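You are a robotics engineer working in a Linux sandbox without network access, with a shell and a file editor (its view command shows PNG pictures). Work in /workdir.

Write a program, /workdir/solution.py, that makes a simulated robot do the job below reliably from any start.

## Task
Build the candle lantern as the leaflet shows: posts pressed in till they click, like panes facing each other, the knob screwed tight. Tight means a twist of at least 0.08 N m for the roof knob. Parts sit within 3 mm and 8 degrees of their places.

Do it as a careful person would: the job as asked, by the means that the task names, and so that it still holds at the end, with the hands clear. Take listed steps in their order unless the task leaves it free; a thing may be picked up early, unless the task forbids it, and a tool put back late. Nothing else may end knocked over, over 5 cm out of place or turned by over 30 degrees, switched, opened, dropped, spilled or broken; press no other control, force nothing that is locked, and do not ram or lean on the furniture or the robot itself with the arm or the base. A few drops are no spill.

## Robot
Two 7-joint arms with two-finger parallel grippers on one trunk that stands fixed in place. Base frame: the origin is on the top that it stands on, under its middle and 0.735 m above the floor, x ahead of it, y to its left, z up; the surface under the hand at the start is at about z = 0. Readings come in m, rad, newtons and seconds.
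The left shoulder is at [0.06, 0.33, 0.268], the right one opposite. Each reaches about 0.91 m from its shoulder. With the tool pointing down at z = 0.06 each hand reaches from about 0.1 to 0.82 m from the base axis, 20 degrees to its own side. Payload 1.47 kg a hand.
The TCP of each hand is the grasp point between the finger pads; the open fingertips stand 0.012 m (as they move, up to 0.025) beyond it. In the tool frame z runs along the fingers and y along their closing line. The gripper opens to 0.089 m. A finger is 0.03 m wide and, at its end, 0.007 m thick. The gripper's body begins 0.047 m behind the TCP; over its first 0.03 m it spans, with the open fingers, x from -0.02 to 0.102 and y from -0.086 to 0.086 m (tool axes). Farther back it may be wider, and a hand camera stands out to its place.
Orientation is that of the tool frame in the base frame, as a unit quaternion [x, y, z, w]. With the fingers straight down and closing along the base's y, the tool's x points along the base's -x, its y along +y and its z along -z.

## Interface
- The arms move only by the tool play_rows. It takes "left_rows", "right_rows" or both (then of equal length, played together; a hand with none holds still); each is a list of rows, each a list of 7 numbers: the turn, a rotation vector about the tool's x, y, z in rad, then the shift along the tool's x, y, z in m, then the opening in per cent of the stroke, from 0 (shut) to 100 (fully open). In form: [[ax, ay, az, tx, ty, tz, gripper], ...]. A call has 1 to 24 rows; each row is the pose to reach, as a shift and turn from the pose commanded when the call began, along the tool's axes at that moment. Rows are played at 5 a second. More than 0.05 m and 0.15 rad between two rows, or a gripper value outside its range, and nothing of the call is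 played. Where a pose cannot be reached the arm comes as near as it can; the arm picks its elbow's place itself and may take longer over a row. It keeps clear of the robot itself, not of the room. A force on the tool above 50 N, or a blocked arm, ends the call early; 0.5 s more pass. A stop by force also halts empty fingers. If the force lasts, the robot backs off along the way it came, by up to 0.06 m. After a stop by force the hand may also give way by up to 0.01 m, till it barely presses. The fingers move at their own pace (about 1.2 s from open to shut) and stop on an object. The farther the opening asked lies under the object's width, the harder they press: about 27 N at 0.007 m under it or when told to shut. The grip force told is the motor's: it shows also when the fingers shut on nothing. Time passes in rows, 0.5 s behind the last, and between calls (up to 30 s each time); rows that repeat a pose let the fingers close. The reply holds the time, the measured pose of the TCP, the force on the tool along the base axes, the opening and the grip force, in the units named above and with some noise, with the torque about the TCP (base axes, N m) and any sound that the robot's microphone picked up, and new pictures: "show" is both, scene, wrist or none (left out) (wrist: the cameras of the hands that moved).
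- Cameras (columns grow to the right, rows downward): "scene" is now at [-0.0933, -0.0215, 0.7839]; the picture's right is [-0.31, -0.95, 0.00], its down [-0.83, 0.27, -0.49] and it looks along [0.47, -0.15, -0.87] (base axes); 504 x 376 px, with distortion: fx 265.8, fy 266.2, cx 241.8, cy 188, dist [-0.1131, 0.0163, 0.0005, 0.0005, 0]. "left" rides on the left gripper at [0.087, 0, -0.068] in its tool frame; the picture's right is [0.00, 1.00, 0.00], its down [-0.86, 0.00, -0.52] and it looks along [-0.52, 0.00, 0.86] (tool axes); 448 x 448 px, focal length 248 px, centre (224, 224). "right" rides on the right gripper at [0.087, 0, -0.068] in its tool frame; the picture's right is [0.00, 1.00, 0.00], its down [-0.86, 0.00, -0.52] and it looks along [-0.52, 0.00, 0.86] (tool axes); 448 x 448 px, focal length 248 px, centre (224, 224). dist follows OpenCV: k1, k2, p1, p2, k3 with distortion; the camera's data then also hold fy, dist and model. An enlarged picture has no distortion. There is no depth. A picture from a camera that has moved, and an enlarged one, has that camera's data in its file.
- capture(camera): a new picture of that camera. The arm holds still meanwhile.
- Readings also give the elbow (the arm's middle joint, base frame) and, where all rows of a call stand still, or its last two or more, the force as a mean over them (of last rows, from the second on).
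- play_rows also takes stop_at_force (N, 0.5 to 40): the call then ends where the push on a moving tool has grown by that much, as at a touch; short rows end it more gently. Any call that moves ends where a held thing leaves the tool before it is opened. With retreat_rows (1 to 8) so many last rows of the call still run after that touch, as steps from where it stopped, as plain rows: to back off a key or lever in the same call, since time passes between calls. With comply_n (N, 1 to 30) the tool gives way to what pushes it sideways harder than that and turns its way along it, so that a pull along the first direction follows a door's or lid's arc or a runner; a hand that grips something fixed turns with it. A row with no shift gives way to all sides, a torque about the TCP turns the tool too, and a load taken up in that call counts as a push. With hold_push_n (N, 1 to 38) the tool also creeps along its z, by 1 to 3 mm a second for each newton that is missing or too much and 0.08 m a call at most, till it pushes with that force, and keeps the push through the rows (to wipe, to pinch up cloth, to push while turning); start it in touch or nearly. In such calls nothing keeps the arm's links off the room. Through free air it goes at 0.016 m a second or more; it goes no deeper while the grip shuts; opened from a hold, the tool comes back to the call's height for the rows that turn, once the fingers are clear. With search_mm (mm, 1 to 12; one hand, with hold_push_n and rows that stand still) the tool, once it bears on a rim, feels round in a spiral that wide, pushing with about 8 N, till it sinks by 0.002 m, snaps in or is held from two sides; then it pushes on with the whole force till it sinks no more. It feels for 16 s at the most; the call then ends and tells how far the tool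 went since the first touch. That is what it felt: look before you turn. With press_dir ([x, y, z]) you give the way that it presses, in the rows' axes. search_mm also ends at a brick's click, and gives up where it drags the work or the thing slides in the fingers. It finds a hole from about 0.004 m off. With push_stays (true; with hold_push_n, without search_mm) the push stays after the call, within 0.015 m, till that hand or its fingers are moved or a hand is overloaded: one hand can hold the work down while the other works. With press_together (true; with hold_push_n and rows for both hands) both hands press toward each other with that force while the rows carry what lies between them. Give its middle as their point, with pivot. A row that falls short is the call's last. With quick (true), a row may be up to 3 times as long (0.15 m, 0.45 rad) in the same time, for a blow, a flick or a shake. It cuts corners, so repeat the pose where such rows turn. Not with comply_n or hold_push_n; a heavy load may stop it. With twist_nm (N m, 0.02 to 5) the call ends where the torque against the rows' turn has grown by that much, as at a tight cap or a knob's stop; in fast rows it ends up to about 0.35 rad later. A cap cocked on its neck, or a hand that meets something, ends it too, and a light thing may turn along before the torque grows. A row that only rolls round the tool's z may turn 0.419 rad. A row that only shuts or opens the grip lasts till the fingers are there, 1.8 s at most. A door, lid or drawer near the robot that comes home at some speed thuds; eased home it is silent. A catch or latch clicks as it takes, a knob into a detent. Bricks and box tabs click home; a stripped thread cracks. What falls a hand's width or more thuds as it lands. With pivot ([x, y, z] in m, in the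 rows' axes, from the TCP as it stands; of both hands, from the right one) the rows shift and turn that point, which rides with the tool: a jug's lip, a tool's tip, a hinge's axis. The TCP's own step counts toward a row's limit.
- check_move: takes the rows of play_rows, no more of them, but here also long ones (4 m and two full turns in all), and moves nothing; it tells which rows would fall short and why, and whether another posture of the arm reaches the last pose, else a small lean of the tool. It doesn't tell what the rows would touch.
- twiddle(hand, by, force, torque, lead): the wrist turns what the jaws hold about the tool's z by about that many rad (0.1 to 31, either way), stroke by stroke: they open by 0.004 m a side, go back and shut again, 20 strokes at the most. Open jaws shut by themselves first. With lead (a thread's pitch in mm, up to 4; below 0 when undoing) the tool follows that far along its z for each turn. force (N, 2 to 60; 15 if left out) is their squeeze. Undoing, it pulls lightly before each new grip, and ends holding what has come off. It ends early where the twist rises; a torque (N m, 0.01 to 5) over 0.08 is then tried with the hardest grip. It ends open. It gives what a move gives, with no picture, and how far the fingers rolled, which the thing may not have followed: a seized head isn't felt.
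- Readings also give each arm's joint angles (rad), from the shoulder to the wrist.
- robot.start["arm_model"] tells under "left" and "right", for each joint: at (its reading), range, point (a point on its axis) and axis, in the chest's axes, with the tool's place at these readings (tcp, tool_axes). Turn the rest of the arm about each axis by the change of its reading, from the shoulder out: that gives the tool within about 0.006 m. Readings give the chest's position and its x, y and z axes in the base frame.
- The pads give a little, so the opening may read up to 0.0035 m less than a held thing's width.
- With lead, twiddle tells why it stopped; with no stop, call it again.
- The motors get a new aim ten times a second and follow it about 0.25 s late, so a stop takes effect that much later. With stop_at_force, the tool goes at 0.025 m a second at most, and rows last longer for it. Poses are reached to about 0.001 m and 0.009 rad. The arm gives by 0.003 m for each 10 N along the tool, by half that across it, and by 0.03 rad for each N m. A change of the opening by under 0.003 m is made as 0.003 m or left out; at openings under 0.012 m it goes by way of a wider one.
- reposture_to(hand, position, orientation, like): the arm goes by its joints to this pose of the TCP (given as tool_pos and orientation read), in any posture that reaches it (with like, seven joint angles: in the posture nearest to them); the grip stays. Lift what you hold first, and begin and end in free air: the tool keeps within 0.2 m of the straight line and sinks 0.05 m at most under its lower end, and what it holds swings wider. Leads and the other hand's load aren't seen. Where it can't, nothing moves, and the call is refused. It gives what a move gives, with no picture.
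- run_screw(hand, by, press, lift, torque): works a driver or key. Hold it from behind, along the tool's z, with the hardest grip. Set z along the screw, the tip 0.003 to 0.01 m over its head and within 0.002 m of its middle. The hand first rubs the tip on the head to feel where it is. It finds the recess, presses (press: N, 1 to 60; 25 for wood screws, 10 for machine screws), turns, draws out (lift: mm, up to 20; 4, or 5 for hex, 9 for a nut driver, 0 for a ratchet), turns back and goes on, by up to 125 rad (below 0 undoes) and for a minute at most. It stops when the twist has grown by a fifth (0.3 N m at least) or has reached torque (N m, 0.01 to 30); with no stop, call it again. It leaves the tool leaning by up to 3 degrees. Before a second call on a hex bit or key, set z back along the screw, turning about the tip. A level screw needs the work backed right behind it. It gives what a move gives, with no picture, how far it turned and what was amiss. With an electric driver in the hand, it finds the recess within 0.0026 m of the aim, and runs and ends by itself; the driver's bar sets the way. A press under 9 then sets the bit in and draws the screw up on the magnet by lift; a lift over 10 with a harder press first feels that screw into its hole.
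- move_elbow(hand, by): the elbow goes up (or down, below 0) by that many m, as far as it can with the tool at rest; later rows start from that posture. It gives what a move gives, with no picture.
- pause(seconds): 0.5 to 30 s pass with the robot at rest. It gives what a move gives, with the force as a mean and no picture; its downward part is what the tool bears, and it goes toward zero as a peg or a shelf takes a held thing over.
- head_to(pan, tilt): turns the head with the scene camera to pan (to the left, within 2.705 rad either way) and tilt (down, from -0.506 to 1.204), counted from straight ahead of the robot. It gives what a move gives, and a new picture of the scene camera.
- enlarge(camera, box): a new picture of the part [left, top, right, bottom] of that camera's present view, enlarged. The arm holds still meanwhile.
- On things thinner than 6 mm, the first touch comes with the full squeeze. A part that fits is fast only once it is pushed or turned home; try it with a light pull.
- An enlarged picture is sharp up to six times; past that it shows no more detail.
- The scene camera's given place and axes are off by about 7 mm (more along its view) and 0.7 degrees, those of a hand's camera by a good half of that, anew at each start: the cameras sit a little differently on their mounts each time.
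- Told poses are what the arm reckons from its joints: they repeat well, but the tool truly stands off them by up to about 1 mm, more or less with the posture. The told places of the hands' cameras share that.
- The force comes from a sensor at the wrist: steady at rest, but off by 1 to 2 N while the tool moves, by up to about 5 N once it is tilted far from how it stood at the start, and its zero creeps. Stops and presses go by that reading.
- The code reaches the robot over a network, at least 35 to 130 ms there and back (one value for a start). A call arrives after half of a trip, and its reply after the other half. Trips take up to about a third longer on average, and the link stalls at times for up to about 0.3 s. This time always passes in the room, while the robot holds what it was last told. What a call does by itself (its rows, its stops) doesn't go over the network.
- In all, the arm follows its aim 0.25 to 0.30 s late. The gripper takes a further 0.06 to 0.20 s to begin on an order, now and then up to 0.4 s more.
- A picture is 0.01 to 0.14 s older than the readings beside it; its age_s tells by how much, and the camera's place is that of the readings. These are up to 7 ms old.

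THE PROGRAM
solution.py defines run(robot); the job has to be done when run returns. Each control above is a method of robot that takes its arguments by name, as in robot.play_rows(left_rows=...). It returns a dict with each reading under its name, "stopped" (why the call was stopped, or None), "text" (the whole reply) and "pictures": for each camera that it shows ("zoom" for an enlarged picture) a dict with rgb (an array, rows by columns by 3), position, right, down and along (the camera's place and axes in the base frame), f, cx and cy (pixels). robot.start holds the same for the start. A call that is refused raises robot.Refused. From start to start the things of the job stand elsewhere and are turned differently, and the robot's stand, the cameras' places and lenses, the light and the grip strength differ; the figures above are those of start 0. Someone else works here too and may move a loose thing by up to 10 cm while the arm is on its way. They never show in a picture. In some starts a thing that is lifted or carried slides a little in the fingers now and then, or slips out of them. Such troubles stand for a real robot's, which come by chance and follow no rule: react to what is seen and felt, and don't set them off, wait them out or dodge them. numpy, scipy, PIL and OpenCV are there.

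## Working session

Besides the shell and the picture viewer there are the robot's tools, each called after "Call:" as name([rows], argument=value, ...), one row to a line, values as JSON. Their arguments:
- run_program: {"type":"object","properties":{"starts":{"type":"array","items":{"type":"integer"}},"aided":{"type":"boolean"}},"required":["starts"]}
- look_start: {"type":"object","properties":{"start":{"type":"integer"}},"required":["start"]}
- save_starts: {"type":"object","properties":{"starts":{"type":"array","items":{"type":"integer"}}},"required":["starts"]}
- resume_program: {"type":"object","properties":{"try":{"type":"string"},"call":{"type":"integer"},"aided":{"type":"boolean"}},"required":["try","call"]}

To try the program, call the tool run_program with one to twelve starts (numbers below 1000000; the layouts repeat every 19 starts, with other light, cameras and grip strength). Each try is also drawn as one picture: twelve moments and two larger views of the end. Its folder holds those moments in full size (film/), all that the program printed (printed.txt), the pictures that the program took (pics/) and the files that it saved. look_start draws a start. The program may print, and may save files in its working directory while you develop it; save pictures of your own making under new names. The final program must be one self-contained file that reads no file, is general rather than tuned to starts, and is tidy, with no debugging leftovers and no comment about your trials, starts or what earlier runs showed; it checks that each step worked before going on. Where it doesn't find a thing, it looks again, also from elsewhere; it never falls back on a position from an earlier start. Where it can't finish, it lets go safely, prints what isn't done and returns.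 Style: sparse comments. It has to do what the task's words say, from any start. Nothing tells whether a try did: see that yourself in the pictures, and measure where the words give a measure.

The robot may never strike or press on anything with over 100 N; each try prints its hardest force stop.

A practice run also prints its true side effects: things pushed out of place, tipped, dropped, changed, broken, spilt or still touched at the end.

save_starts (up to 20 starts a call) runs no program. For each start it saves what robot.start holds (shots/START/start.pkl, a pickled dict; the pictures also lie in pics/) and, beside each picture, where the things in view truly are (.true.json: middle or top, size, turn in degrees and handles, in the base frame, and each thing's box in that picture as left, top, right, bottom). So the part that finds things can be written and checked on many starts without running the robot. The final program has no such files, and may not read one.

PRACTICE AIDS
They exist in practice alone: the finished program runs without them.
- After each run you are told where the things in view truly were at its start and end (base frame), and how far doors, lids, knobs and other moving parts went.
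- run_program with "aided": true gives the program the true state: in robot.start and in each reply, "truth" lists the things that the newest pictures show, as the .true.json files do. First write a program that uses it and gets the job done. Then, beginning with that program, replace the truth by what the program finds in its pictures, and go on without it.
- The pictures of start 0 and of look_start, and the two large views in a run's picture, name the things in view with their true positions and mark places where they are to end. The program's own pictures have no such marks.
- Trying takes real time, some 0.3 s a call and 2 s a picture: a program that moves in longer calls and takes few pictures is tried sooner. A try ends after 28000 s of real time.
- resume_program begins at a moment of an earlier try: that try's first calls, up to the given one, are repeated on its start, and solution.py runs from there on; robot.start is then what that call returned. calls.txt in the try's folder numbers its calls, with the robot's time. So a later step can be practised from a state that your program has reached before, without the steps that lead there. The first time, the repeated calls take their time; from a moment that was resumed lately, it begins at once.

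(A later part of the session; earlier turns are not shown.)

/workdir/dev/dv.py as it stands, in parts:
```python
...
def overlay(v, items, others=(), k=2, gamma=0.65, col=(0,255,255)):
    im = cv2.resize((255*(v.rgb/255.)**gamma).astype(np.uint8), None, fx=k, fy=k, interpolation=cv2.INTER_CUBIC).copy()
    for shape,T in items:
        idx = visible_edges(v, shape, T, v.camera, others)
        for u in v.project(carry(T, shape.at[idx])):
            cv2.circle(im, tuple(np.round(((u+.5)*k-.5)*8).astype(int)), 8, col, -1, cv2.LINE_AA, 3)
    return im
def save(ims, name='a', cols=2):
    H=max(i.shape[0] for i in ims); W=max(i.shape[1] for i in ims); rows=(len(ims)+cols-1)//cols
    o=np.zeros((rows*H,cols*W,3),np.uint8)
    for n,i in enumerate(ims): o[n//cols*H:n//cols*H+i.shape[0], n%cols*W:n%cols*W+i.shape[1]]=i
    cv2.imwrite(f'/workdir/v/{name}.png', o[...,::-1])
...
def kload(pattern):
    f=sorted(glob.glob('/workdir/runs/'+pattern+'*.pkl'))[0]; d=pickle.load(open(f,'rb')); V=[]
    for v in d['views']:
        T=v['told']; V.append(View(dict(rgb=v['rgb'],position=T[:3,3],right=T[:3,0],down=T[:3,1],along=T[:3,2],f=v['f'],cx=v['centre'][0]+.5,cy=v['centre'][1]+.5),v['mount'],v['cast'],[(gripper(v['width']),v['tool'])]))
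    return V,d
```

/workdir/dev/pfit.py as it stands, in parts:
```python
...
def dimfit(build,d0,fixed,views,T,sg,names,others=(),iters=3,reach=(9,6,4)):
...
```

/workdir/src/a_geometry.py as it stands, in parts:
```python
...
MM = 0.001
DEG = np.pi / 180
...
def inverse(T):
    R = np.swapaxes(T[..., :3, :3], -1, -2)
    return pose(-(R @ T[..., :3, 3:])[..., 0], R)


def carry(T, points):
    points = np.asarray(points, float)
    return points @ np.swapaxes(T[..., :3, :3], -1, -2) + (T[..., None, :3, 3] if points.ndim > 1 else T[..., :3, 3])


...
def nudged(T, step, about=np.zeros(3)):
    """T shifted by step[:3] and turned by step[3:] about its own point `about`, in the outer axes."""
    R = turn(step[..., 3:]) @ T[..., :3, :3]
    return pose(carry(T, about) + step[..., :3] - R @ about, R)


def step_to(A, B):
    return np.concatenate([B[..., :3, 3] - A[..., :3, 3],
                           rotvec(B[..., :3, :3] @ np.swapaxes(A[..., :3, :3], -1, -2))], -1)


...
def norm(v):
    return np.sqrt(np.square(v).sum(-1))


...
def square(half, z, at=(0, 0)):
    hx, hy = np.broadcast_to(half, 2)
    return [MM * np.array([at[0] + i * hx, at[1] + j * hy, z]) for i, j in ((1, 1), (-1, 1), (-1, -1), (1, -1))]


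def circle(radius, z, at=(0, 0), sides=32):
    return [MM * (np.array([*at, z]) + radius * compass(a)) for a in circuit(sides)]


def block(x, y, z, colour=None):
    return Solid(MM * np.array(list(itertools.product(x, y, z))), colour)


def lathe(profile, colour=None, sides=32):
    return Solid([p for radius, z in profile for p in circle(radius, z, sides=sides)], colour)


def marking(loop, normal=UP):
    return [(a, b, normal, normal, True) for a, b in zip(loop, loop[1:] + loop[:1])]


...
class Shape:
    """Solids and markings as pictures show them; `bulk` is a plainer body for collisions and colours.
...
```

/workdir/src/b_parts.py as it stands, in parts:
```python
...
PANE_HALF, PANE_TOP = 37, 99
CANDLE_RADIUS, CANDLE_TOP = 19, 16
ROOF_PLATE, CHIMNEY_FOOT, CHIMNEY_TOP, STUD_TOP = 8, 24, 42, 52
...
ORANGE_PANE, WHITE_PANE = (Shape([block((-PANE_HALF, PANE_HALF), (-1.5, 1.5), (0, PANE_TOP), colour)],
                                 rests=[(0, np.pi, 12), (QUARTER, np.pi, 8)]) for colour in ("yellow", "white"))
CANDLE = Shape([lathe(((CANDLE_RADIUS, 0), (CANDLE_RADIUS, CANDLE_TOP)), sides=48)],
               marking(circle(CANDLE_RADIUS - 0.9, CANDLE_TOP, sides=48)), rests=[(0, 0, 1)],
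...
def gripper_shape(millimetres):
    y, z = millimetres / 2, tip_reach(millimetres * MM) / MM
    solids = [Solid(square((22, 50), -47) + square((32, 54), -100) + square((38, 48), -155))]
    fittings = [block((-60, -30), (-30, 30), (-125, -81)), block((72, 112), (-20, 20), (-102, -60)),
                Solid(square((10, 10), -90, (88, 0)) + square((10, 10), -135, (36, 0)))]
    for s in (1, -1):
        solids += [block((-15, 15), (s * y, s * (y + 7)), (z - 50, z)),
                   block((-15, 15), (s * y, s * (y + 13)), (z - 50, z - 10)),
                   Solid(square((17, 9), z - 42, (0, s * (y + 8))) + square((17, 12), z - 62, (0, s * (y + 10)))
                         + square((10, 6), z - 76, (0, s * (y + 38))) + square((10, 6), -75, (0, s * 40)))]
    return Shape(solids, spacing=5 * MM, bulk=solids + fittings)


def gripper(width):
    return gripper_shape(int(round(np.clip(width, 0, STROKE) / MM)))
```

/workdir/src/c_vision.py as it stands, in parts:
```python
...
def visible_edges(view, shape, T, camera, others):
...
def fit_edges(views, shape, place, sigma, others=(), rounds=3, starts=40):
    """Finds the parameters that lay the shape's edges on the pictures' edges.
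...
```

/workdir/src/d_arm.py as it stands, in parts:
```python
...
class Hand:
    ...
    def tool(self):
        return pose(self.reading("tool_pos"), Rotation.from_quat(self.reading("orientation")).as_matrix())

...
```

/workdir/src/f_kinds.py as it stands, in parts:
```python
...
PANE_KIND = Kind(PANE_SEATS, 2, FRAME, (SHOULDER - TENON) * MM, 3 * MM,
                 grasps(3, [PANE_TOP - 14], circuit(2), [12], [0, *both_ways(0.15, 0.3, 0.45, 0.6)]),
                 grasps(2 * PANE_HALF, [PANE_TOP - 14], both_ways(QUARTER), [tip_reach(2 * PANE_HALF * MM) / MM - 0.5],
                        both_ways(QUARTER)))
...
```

View /workdir/v/a.png

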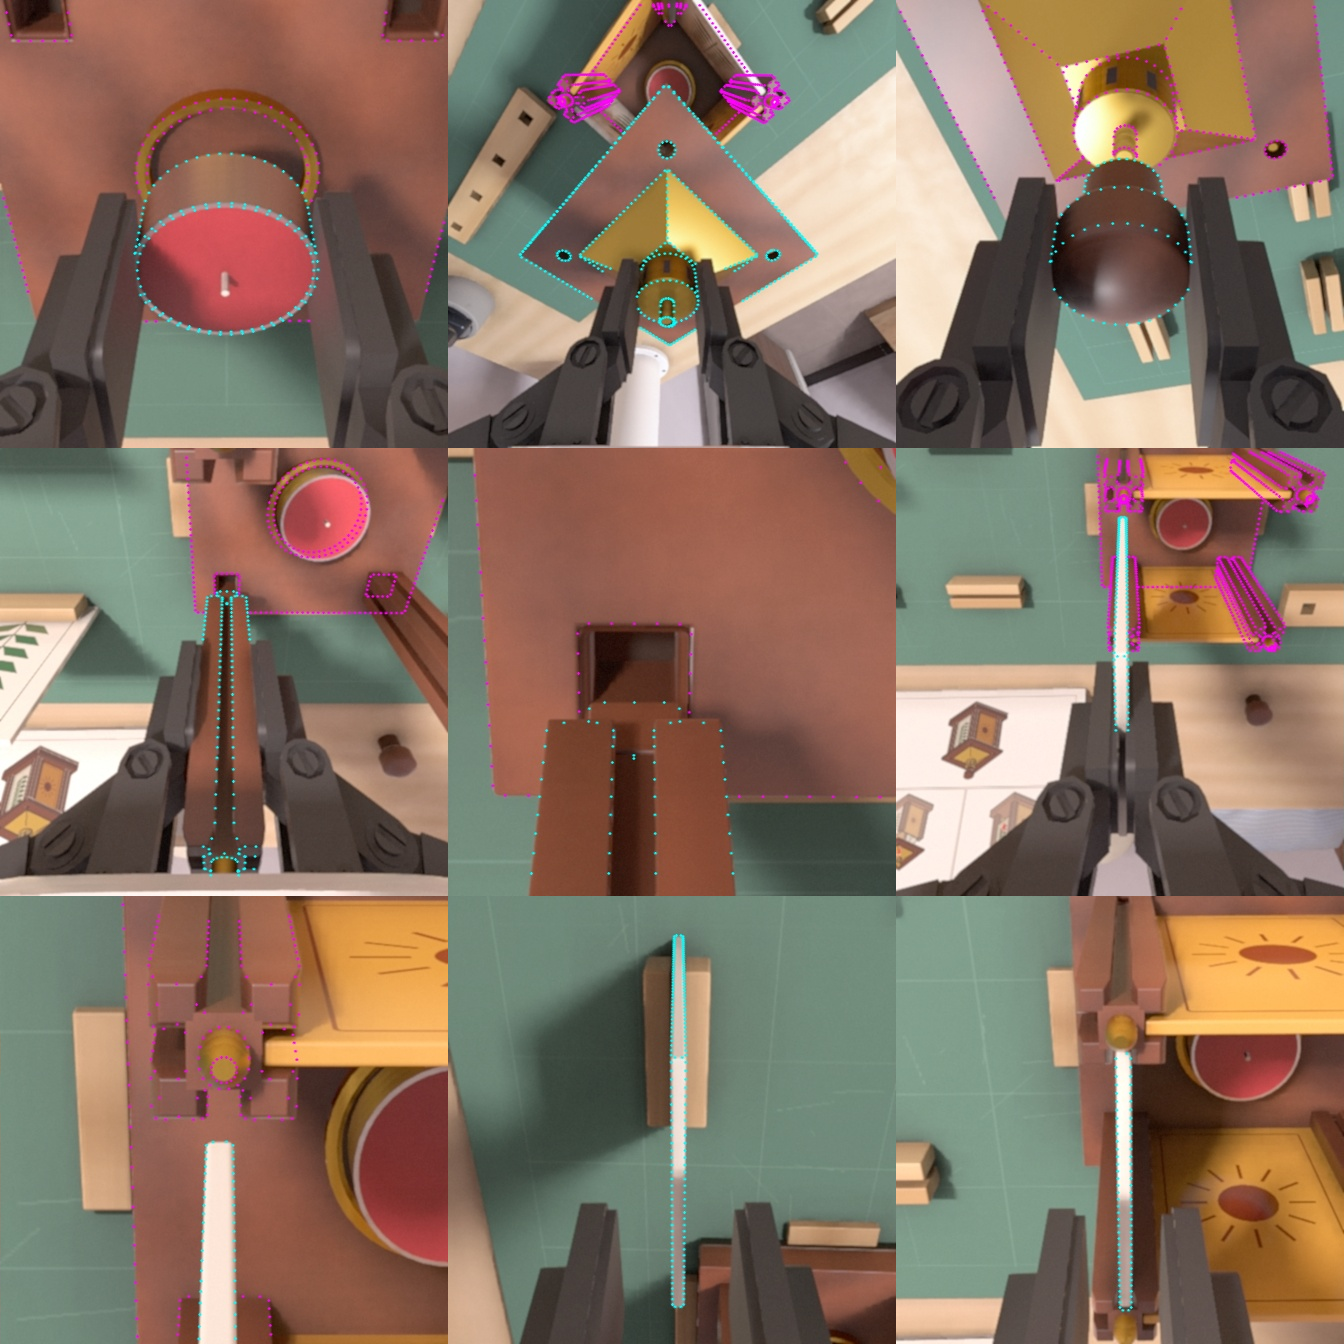

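```bash
cd /workdir/dev && cat > t18.py <<'E'
from pfit import *
import dv
R='014_start1/k'
def candle(r,h,ri): return Shape([lathe(((r,0),(r,h)),None,48)],marking(circle(ri,h,sides=48)))
V,d=kload(R+'001'); V+=kload(R+'002')[0]
for v in V: pass
dimfit(candle,[19,16,18.1],[],V,d['poses'][0],[1,1,1,0,0,0],'r h ri'.split())
def pane(w,t,h): return Shape([block((-w,w),(-t,t),(0,h))])
for a,b in (('021','022'),('025','026'),('029','030'),('033','034')):
    V,d=kload(R+a); V+=kload(R+b)[0]
    dimfit(pane,[37,1.5,99],[],V,d['poses'][0],[1,1,1,.5,.5,.5],'w t h'.split())
for k,lean in (('023',0.15),('027',0.15),('031',0),('035',0.15)):
    V,d=kload(R+k); tool=V[0].covers[0][1]; held=inverse(tool)@d['poses'][0]
    G=PANE_KIND.upright.tools; g=G[np.argmin(norm(step_to(inverse(G),held)))]; held=inverse(g); pads=carry(g,(0,0,.012))
    for cover in (3,4,5):
        for v in V: v.covers=[(gripper(cover*MM),tool)]
        sigma = np.array([1.5 * MM, 0.3 * MM, 2 * MM, 0.5 * DEG, 1 * DEG, 0.5 * DEG])
        step, support = fit_edges(V, WHITE_PANE, lambda x, view: (tool @ nudged(held, x, pads), view.camera),sigma)
        T=tool@nudged(held,step,pads); idx=visible_edges(V[0],WHITE_PANE,T,V[0].camera,[]); loc=carry(inverse(tool)@T,WHITE_PANE.at[idx])
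        print(k,cover,np.round(step/([MM]*3+[DEG]*3),2),round(support,2),'far',(loc[:,0]<-0.03).sum())
E
python3 t18.py
```

```text
{'r': 19.12, 'h': 16.19, 'ri': 18.18} p [207.   115.06   9.65] rv [ 0.13  0.26 -5.09] med 0.21
{'w': 36.9, 't': 1.49, 'h': 98.27} p [620.04 -90.18   9.42] rv [2.01 0.07 0.12] med 0.3
{'w': 36.87, 't': 1.53, 'h': 94.23} p [735.14  40.08  13.54] rv [2.32 0.05 0.1 ] med 0.17
{'w': 37.01, 't': 1.57, 'h': 93.99} p [620.41  39.94  13.7 ] rv [ 2.2  -0.01  0.15] med 0.21
{'w': 36.88, 't': 1.57, 'h': 94.38} p [735.09 -89.66  14.16] rv [2.36 0.01 0.15] med 0.21
023 3 [ 0.22 -0.28 -0.74  0.13 -0.13 -0.26] 0.8 far 0
023 4 [ 0.21 -0.28 -0.72  0.13 -0.13 -0.26] 0.76 far 0
023 5 [-0.03 -0.21 -0.31  0.15 -0.07 -0.38] 0.74 far 1
027 3 [-0.22 -0.29 -1.63  0.08 -0.33 -0.34] 0.79 far 0
027 4 [-0.22 -0.28 -1.62  0.08 -0.32 -0.35] 0.76 far 0
027 5 [-0.31 -0.21 -1.46  0.09 -0.3  -0.47] 0.73 far 0
031 3 [ 1.16 -0.23 -1.89 -0.05 -0.37 -0.23] 0.82 far 0
031 4 [ 1.11 -0.25 -1.82 -0.05 -0.35 -0.21] 0.78 far 0
031 5 [ 1.05 -0.2  -1.7  -0.05 -0.33 -0.28] 0.74 far 1
035 3 [ 0.7  -0.4  -0.78 -0.11  0.18 -0.26] 0.67 far 3
035 4 [ 0.7  -0.4  -0.76 -0.11  0.18 -0.25] 0.66 far 3
035 5 [ 0.44 -0.43 -0.39 -0.11  0.13 -0.24] 0.58 far 37
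```

```bash
cd /workdir && python3 - <<'E'
s=open('src/b_parts.py').read()
s=s.replace("CANDLE_RADIUS, CANDLE_TOP = 19, 16","CANDLE_RADIUS, CANDLE_TOP = 19.1, 17")
s=s.replace("CANDLE = Shape([lathe(((CANDLE_RADIUS, 0), (CANDLE_RADIUS, CANDLE_TOP)), sides=48)],","CANDLE = Shape([lathe(((CANDLE_RADIUS, 0.8), (CANDLE_RADIUS, CANDLE_TOP)), sides=48)],")
s=s.replace("block((-15, 15), (s * y, s * (y + 7)), (z - 50, z))","block((-15, 15), (s * (y + 1), s * (y + 7)), (z - 50, z))").replace("block((-15, 15), (s * y, s * (y + 13))","block((-15, 15), (s * (y + 1), s * (y + 13))")
s=s.replace("square((17, 9), z - 42, (0, s * (y + 8))) + square((17, 12), z - 62, (0, s * (y + 10)))","square((17, 8), z - 42, (0, s * (y + 9))) + square((17, 10), z - 62, (0, s * (y + 12)))")
open('src/b_parts.py','w').write(s)
E
cd dev; sed -i 's/for cover in (3,4,5)/for cover in (3,)/' t18.py; python3 t18.py | tail -4; cat > t19.py <<'E'
from dv import *
ims=[]
for k in ('023','027','031','035'):
    V,d=kload('014_start1/k'+k); im=overlay(V[0],[(WHITE_PANE,d['poses'][0])],k=4,gamma=0.5); ims.append(im[1000:1792,760:1060])
save(ims,cols=4)
E
python3 t19.py
```

```text
023 3 [-0.06 -0.34 -0.25  0.12 -0.06 -0.16] 0.68 far 6
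027 3 [-0.6  -0.4  -0.95  0.06 -0.23 -0.15] 0.67 far 8
031 3 [ 1.25 -0.3  -0.08 -0.06  0.17 -0.13] 0.68 far 8
035 3 [ 0.43 -0.47 -0.36 -0.13  0.14 -0.18] 0.54 far 55
```

View /workdir/v/a.png

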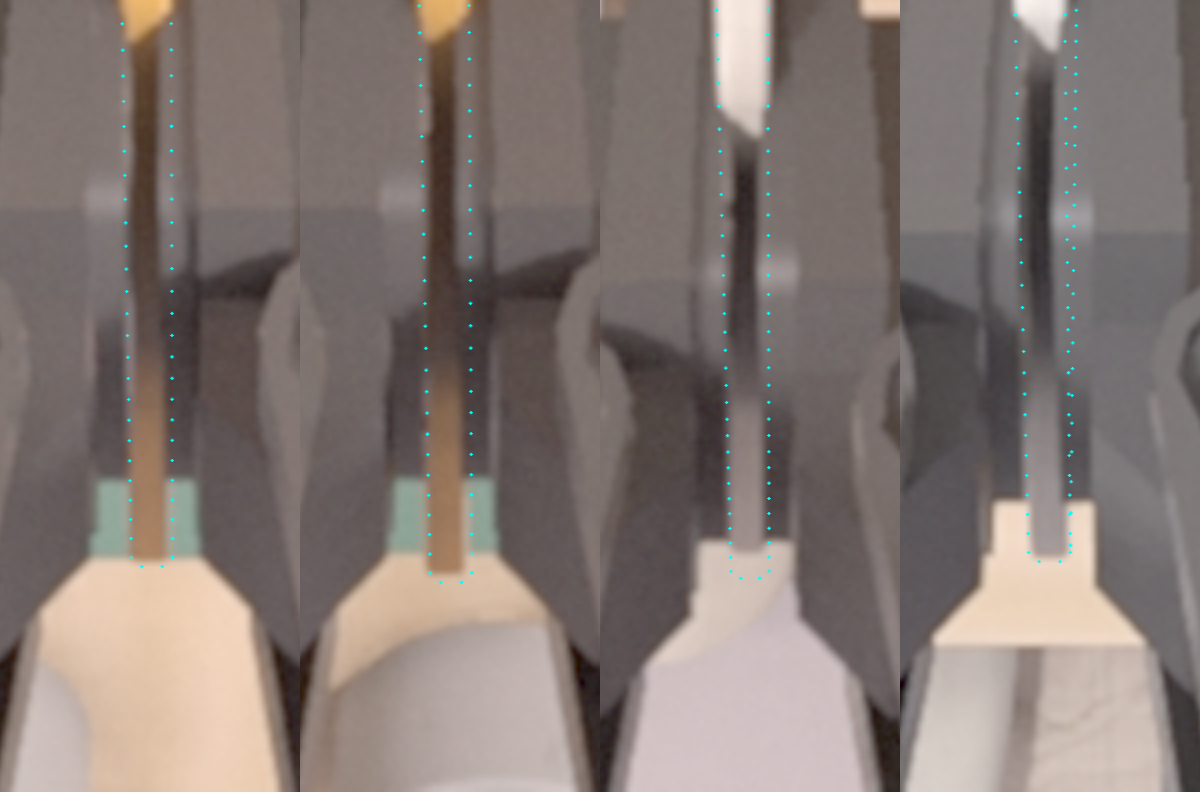

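```bash
cd /workdir && ls . src dev runs | head -100 && wc -l src/*.py && cat src/a_geometry.py src/b_parts.py
```

```text
.:
dev
pics
runs
shots
solution.py
src
start0
v

dev:
M1.npy
cal.pkl
cal2.pkl
col.pkl
data.py
dv.py
e1.py
e2.py
e3.py
e4.py
e5.py
e6.py
e7.py
e8.py
kin.py
layer.py
leafrect.py
lib0.py
mk.sh
mock.py
mont.py
pfit.py
rect.py
sv0.pkl
sv1.pkl
sv11.pkl
sv13.pkl
sv15.pkl
sv17.pkl
sv18.pkl
sv7.pkl
sv8.pkl
t1.py
t10.py
t11.py
t12.py
t13.py
t14.py
t15.py
t16.py
t17.py
t18.py
t19.py
t2.py
t3.py
t4.py
t5.py
t6.py
t7.py
t8.py
t9.py

runs:
002_start1
003_start1
004_start1
005_start1
006_start1
007_start1
008_start10
008_start14
008_start16
008_start3
008_start6
008_start9
009_start1
010_start11
010_start13
010_start18
010_start2
010_start7
010_start8
011_start13
012_start0
012_start1
012_start11
012_start15
012_start17
012_start18
012_start7
012_start8
013_start1
014_start1

src:
a_geometry.py
b_parts.py
c_vision.py
d_arm.py
  226 src/a_geometry.py
   86 src/b_parts.py
  234 src/c_vision.py
  157 src/d_arm.py
  107 src/e_moves.py
   61 src/f_kinds.py
  137 src/g_scene.py
  121 src/h_plans.py
  335 src/i_job.py
 1464 total
"""Builds the candle lantern: candle, posts, orange panes, white panes, roof, knob."""
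import functools
import itertools
from typing import NamedTuple

import cv2
import numpy as np
from scipy.spatial import ConvexHull
from scipy.spatial.transform import Rotation

MM = 0.001
DEG = np.pi / 180
QUARTER = np.pi / 2
UP = np.array([0.0, 0.0, 1.0])
CORNERS = ((1, 1), (1, -1), (-1, 1), (-1, -1))


class Trouble(Exception):
    """A step did not go as planned."""


# ---------------------------------------------------------------- poses

def turn(vector):
    return Rotation.from_rotvec(np.array(vector, float)).as_matrix()


def rotvec(matrix):
    return Rotation.from_matrix(matrix).as_rotvec()


def pose(position=(0, 0, 0), rotation=np.eye(3)):
    T = np.zeros(np.broadcast_shapes(np.shape(position)[:-1], np.shape(rotation)[:-2]) + (4, 4))
    T[..., :3, :3], T[..., :3, 3], T[..., 3, 3] = rotation, position, 1
    return T


def spin(x=0.0, y=0.0, z=0.0):
    return pose(rotation=turn([x, y, z]))


def flat(position, yaw=0.0):
    return pose(position, turn(np.multiply.outer(yaw, UP)))


def inverse(T):
    R = np.swapaxes(T[..., :3, :3], -1, -2)
    return pose(-(R @ T[..., :3, 3:])[..., 0], R)


def carry(T, points):
    points = np.asarray(points, float)
    return points @ np.swapaxes(T[..., :3, :3], -1, -2) + (T[..., None, :3, 3] if points.ndim > 1 else T[..., :3, 3])


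def shifted(T, by):
    return pose(T[..., :3, 3] + by, T[..., :3, :3])


def raised(T, by):
    return shifted(T, np.multiply.outer(by, UP))


def backed(T, by):
    return T @ pose(np.multiply.outer(by, -UP))


def nudged(T, step, about=np.zeros(3)):
    """T shifted by step[:3] and turned by step[3:] about its own point `about`, in the outer axes."""
    R = turn(step[..., 3:]) @ T[..., :3, :3]
    return pose(carry(T, about) + step[..., :3] - R @ about, R)


def step_to(A, B):
    return np.concatenate([B[..., :3, 3] - A[..., :3, 3],
                           rotvec(B[..., :3, :3] @ np.swapaxes(A[..., :3, :3], -1, -2))], -1)


def between(A, B, stride, swing=0.1):
    step = step_to(A, B)
    count = int(max(1, np.ceil(norm(step[:3]) / stride), np.ceil(norm(step[3:]) / swing)))
    return nudged(A, np.outer(np.arange(1, count + 1) / count, step))


def yaw_of(T):
    return np.arctan2(T[1, 0] - T[0, 1], T[0, 0] + T[1, 1])


def tilt_of(T):
    return np.arccos(np.clip(T[..., 2, 2], -1, 1))


def wrap(angle, period=2 * np.pi):
    return (angle + period / 2) % period - period / 2


def norm(v):
    return np.sqrt(np.square(v).sum(-1))


def unit(v):
    return v / np.maximum(norm(v)[..., None], 1e-12)


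def compass(angle):
    return np.array([np.cos(angle), np.sin(angle), 0 * angle])


def circuit(count):
    return np.arange(count) * 2 * np.pi / count


# ---------------------------------------------------------------- shapes

class Solid:
    """A convex body with its planes, edges and triangles."""

    def __init__(self, points, colour=None):
        self.points, self.colour = np.array(points, float), colour
        hull = ConvexHull(self.points)
        box = np.c_[np.r_[np.eye(3), -np.eye(3)], np.r_[-self.points.max(0), self.points.min(0)]]
        planes = np.r_[hull.equations, box]
        self.planes = planes[np.unique(planes.round(5) + 0.0, axis=0, return_index=True)[1]]
        self.triangles, self.normals = self.points[hull.simplices], hull.equations[:, :3]
        self.edges = []
        for i, (corners, neighbours) in enumerate(zip(hull.simplices, hull.neighbors)):
            for k, j in enumerate(neighbours):
                a, b = self.normals[i], self.normals[j]
                if i < j and a @ b < 0.9999:
                    self.edges.append((*self.points[np.delete(corners, k)], a, b, a @ b < 0.8))

    def distance(self, points):
        return (points @ self.planes[:, :3].T + self.planes[:, 3]).max(-1)


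def square(half, z, at=(0, 0)):
    hx, hy = np.broadcast_to(half, 2)
    return [MM * np.array([at[0] + i * hx, at[1] + j * hy, z]) for i, j in ((1, 1), (-1, 1), (-1, -1), (1, -1))]


def circle(radius, z, at=(0, 0), sides=32):
    return [MM * (np.array([*at, z]) + radius * compass(a)) for a in circuit(sides)]


def block(x, y, z, colour=None):
    return Solid(MM * np.array(list(itertools.product(x, y, z))), colour)


def lathe(profile, colour=None, sides=32):
    return Solid([p for radius, z in profile for p in circle(radius, z, sides=sides)], colour)


def marking(loop, normal=UP):
    return [(a, b, normal, normal, True) for a, b in zip(loop, loop[1:] + loop[:1])]


def along_edges(edges, spacing):
    samples = []
    for a, b, n1, n2, crease in edges:
        count = int(np.clip(round(norm(b - a) / spacing), 1, 40))
        samples += [(a + t * (b - a), unit(b - a), n1, n2, crease) for t in (np.arange(count) + 0.5) / count]
    return [np.array(column) for column in zip(*samples)]


class Shape:
    """Solids and markings as pictures show them; `bulk` is a plainer body for collisions and colours.

    `rests` lists how it can lie on a top, each as (tilt, range of headings, number of headings to try).
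    """

    def __init__(self, solids, markings=(), spacing=2 * MM, bulk=None, rests=()):
        self.solids, self.bulk = solids, bulk or solids
        self.rests = [spin(z=span * k / count) @ spin(x=tilt) for tilt, span, count in rests for k in range(count)]
        self.colours = {s.colour for s in self.bulk}
        self.points = np.vstack([s.points for s in self.bulk])
        self.middle = (self.points.min(0) + self.points.max(0)) / 2
        self.radius = norm(self.points - self.middle).max()
        self.at, self.tangent, self.n1, self.n2, self.crease = along_edges(
            [e for s in solids for e in s.edges] + list(markings), spacing)
        skin = np.r_[self.points, along_edges([e for s in self.bulk for e in s.edges], 7 * MM)[0]]
        self.skin = skin[np.unique((skin / (4 * MM)).round(), axis=0, return_index=True)[1]]

    def distance(self, points):
        return np.min([s.distance(points) for s in self.bulk], axis=0)

    @functools.lru_cache(None)
    def surface(self, count):
        """Evenly spread points on the coloured outside: places, normals, colours and the area of each."""
        triangles = np.concatenate([s.triangles for s in self.bulk])
        normals = np.concatenate([s.normals for s in self.bulk])
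        colours = np.array([s.colour or "" for s in self.bulk for _ in s.normals])
        a, b, c = np.swapaxes(triangles, 0, 1)
        areas = np.cumsum(norm(np.cross(b - a, c - a)) / 2 * (colours != ""))
        index = np.arange(count) + 0.5
        face = np.searchsorted(areas, index / count * areas[-1])
        u, v = np.outer((0.7548777, 0.5698403), index) % 1
        u, v = np.where(u + v > 1, (1 - u, 1 - v), (u, v))
        places = a[face] + u[:, None] * (b - a)[face] + v[:, None] * (c - a)[face]
        outside = self.distance(places + 1e-4 * normals[face]) > 0
        return places[outside], normals[face][outside], colours[face][outside], areas[-1] / count


def blocked(eye, points, solids, grow):
    """Which sight lines from the eye to the points cross one of the solids."""
    hit = np.zeros(len(points), bool)
    for solid in solids:
        start = solid.planes[:, :3] @ eye + solid.planes[:, 3] - grow
        rate = (points - eye) @ solid.planes[:, :3].T
        rate[np.abs(rate) < 1e-12] = 1e-12
        t = -start / rate
        hit |= np.where(rate < 0, t, 0).max(1, initial=0) < np.where(rate > 0, t, 1).min(1, initial=1)
    return hit


def gap(shape, poses, other, place, far=0.04):
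    """The room between two shapes, for each pose of the first; no more than `far`."""
    relative = inverse(place) @ poses
    room = np.full(len(poses), far)
    for A, B, M in ((shape, other, relative), (other, shape, inverse(relative))):
        near = np.flatnonzero(B.distance(carry(M, A.middle)) < A.radius + far)
        points = carry(M[near], A.skin)
        close = (np.abs(points - B.middle) < B.points.max(0) - B.middle + far).all(-1)
        np.minimum.at(room, near[np.nonzero(close)[0]], B.distance(points[close]))
    return room


# The kit, in mm; each part's origin is the middle of its underside.
PITCH = 42
BASE_TOP, RING_TOP = 20, 25
TENON, SHOULDER, POST_TOP = 12, 112, 120
PANE_HALF, PANE_TOP = 37, 99
CANDLE_RADIUS, CANDLE_TOP = 19.1, 17
ROOF_PLATE, CHIMNEY_FOOT, CHIMNEY_TOP, STUD_TOP = 8, 24, 42, 52
KNOB_RADIUS, KNOB_NECK, KNOB_TOP = 14, 15.4, 31

BASE = Shape(
    [block((-60, 60), (-60, 60), (0, BASE_TOP), "brown")],
    [e for i, j in CORNERS for e in marking(square(6.8, BASE_TOP, (i * PITCH, j * PITCH)))]
    + marking(circle(23, RING_TOP, sides=48)) + marking(circle(20.3, RING_TOP, sides=48)),
    spacing=3 * MM, rests=[(0, QUARTER, 6)])
POST = Shape(
    [Solid(square(4, 0) + square(5, 1) + square(5, TENON), "brown"),
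     lathe(((3, SHOULDER), (3, POST_TOP - 2.5), (1.5, POST_TOP)), "yellow", 16),
     block((-4.6, 4.6), (-4.6, 4.6), (TENON, SHOULDER), "brown")]
    + [Solid(square(3.45, TENON, at) + square(3.45, SHOULDER - 2.5, at) + square(2.3, SHOULDER, at), "brown")
       for at in 5.55 * np.array(CORNERS)],
    spacing=3 * MM, rests=[(0, QUARTER, 1), (QUARTER, 2 * np.pi, 24)],
    bulk=[block((-9, 9), (-9, 9), (TENON, SHOULDER), "brown"), block((-5, 5), (-5, 5), (0, TENON), "brown"),
          block((-3, 3), (-3, 3), (SHOULDER, POST_TOP), "yellow")])
ORANGE_PANE, WHITE_PANE = (Shape([block((-PANE_HALF, PANE_HALF), (-1.5, 1.5), (0, PANE_TOP), colour)],
                                 rests=[(0, np.pi, 12), (QUARTER, np.pi, 8)]) for colour in ("yellow", "white"))
CANDLE = Shape([lathe(((CANDLE_RADIUS, 0.8), (CANDLE_RADIUS, CANDLE_TOP)), sides=48)],
               marking(circle(CANDLE_RADIUS - 0.9, CANDLE_TOP, sides=48)), rests=[(0, 0, 1)],
               bulk=[lathe(((CANDLE_RADIUS, 0), (CANDLE_RADIUS, CANDLE_TOP - 0.1)), sides=16),
                     lathe(((CANDLE_RADIUS - 1, CANDLE_TOP - 0.2), (CANDLE_RADIUS - 1, CANDLE_TOP)), "red", 16)])
ROOF = Shape(
    [block((-60, 60), (-60, 60), (0, ROOF_PLATE), "brown"),
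     Solid(square(36, ROOF_PLATE) + square(15, CHIMNEY_FOOT), "yellow"),
     lathe(((14, CHIMNEY_FOOT), (14, CHIMNEY_TOP)), "yellow"),
     lathe(((3, CHIMNEY_TOP), (3, STUD_TOP)), "yellow", 16)],
    [e for i, j in CORNERS for e in marking(circle(3.85, ROOF_PLATE, (i * PITCH, j * PITCH), 12))],
    spacing=3 * MM, rests=[(0, QUARTER, 6)])
KNOB = Shape([lathe(((9, 0), (9, KNOB_NECK)), "brown"),
              lathe(((KNOB_RADIUS, KNOB_NECK), (KNOB_RADIUS, 25.4), (12.2, 27.5), (9, 29.3), (4.5, 30.6),
                     (1, KNOB_TOP)), "brown")],
             rests=[(0, 0, 1), (72 * DEG, 2 * np.pi, 8)])
POST_SEATS = [pose(MM * np.array([i * PITCH, j * PITCH, BASE_TOP - TENON])) for i, j in CORNERS]
PANE_SEATS = [flat(MM * (PITCH * compass(a) + BASE_TOP * UP), a + QUARTER) for a in circuit(4)]
FRAME = Shape(BASE.solids + [Solid(carry(seat, s.points)) for seat in POST_SEATS for s in POST.solids[1:]],
              spacing=4 * MM)

# What stands around it.
BOARD_TOP = 9
BOARD = Shape([block((-370, 370), (-150, 150), (0, BOARD_TOP), "green")], spacing=10 * MM, rests=[(0, np.pi, 24)])
LEAFLET = Shape(
    [Solid([MM * np.array([x, y + dy, z + dz]) for x in (-210, 210) for y, z in ((-96.5, 5), (51, 264))
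            for dy, dz in ((0, 0), (1.8, -0.9))], "paper"),
     Solid([MM * np.array([x, y, z]) for x in (-210, 210) for y, z in ((-96, 0), (52, 261), (96.5, 0))])],
    spacing=10 * MM, rests=[(0, 2 * np.pi, 24)])
CLEATS = Shape([block((-72, 72), (-40, 40), (0, 12), "wood"), block((-40, 40), (-72, 72), (0, 12), "wood")])
RACK = Shape([block((-31, 31), (-19, 19), (0, 14), "wood")])
STAND = Shape([block((-30, 30), (y - 4, y + 4), (0, 18), "wood") for y in (-7, 7)])


# The gripper, in its tool frame.
STROKE = 0.0887
PALM = 0.047


def tip_reach(width):
    """How far the fingertips stand beyond the TCP at this opening."""
    return np.sqrt(0.055 ** 2 - (0.0355 - (STROKE - width) / 2) ** 2) - 0.030


@functools.lru_cache(None)
def gripper_shape(millimetres):
    y, z = millimetres / 2, tip_reach(millimetres * MM) / MM
    solids = [Solid(square((22, 50), -47) + square((32, 54), -100) + square((38, 48), -155))]
    fittings = [block((-60, -30), (-30, 30), (-125, -81)), block((72, 112), (-20, 20), (-102, -60)),
                Solid(square((10, 10), -90, (88, 0)) + square((10, 10), -135, (36, 0)))]
    for s in (1, -1):
        solids += [block((-15, 15), (s * (y + 1), s * (y + 7)), (z - 50, z)),
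                   block((-15, 15), (s * (y + 1), s * (y + 13)), (z - 50, z - 10)),
                   Solid(square((17, 8), z - 42, (0, s * (y + 9))) + square((17, 10), z - 62, (0, s * (y + 12)))
                         + square((10, 6), z - 76, (0, s * (y + 38))) + square((10, 6), -75, (0, s * 40)))]
    return Shape(solids, spacing=5 * MM, bulk=solids + fittings)


def gripper(width):
    return gripper_shape(int(round(np.clip(width, 0, STROKE) / MM)))
```

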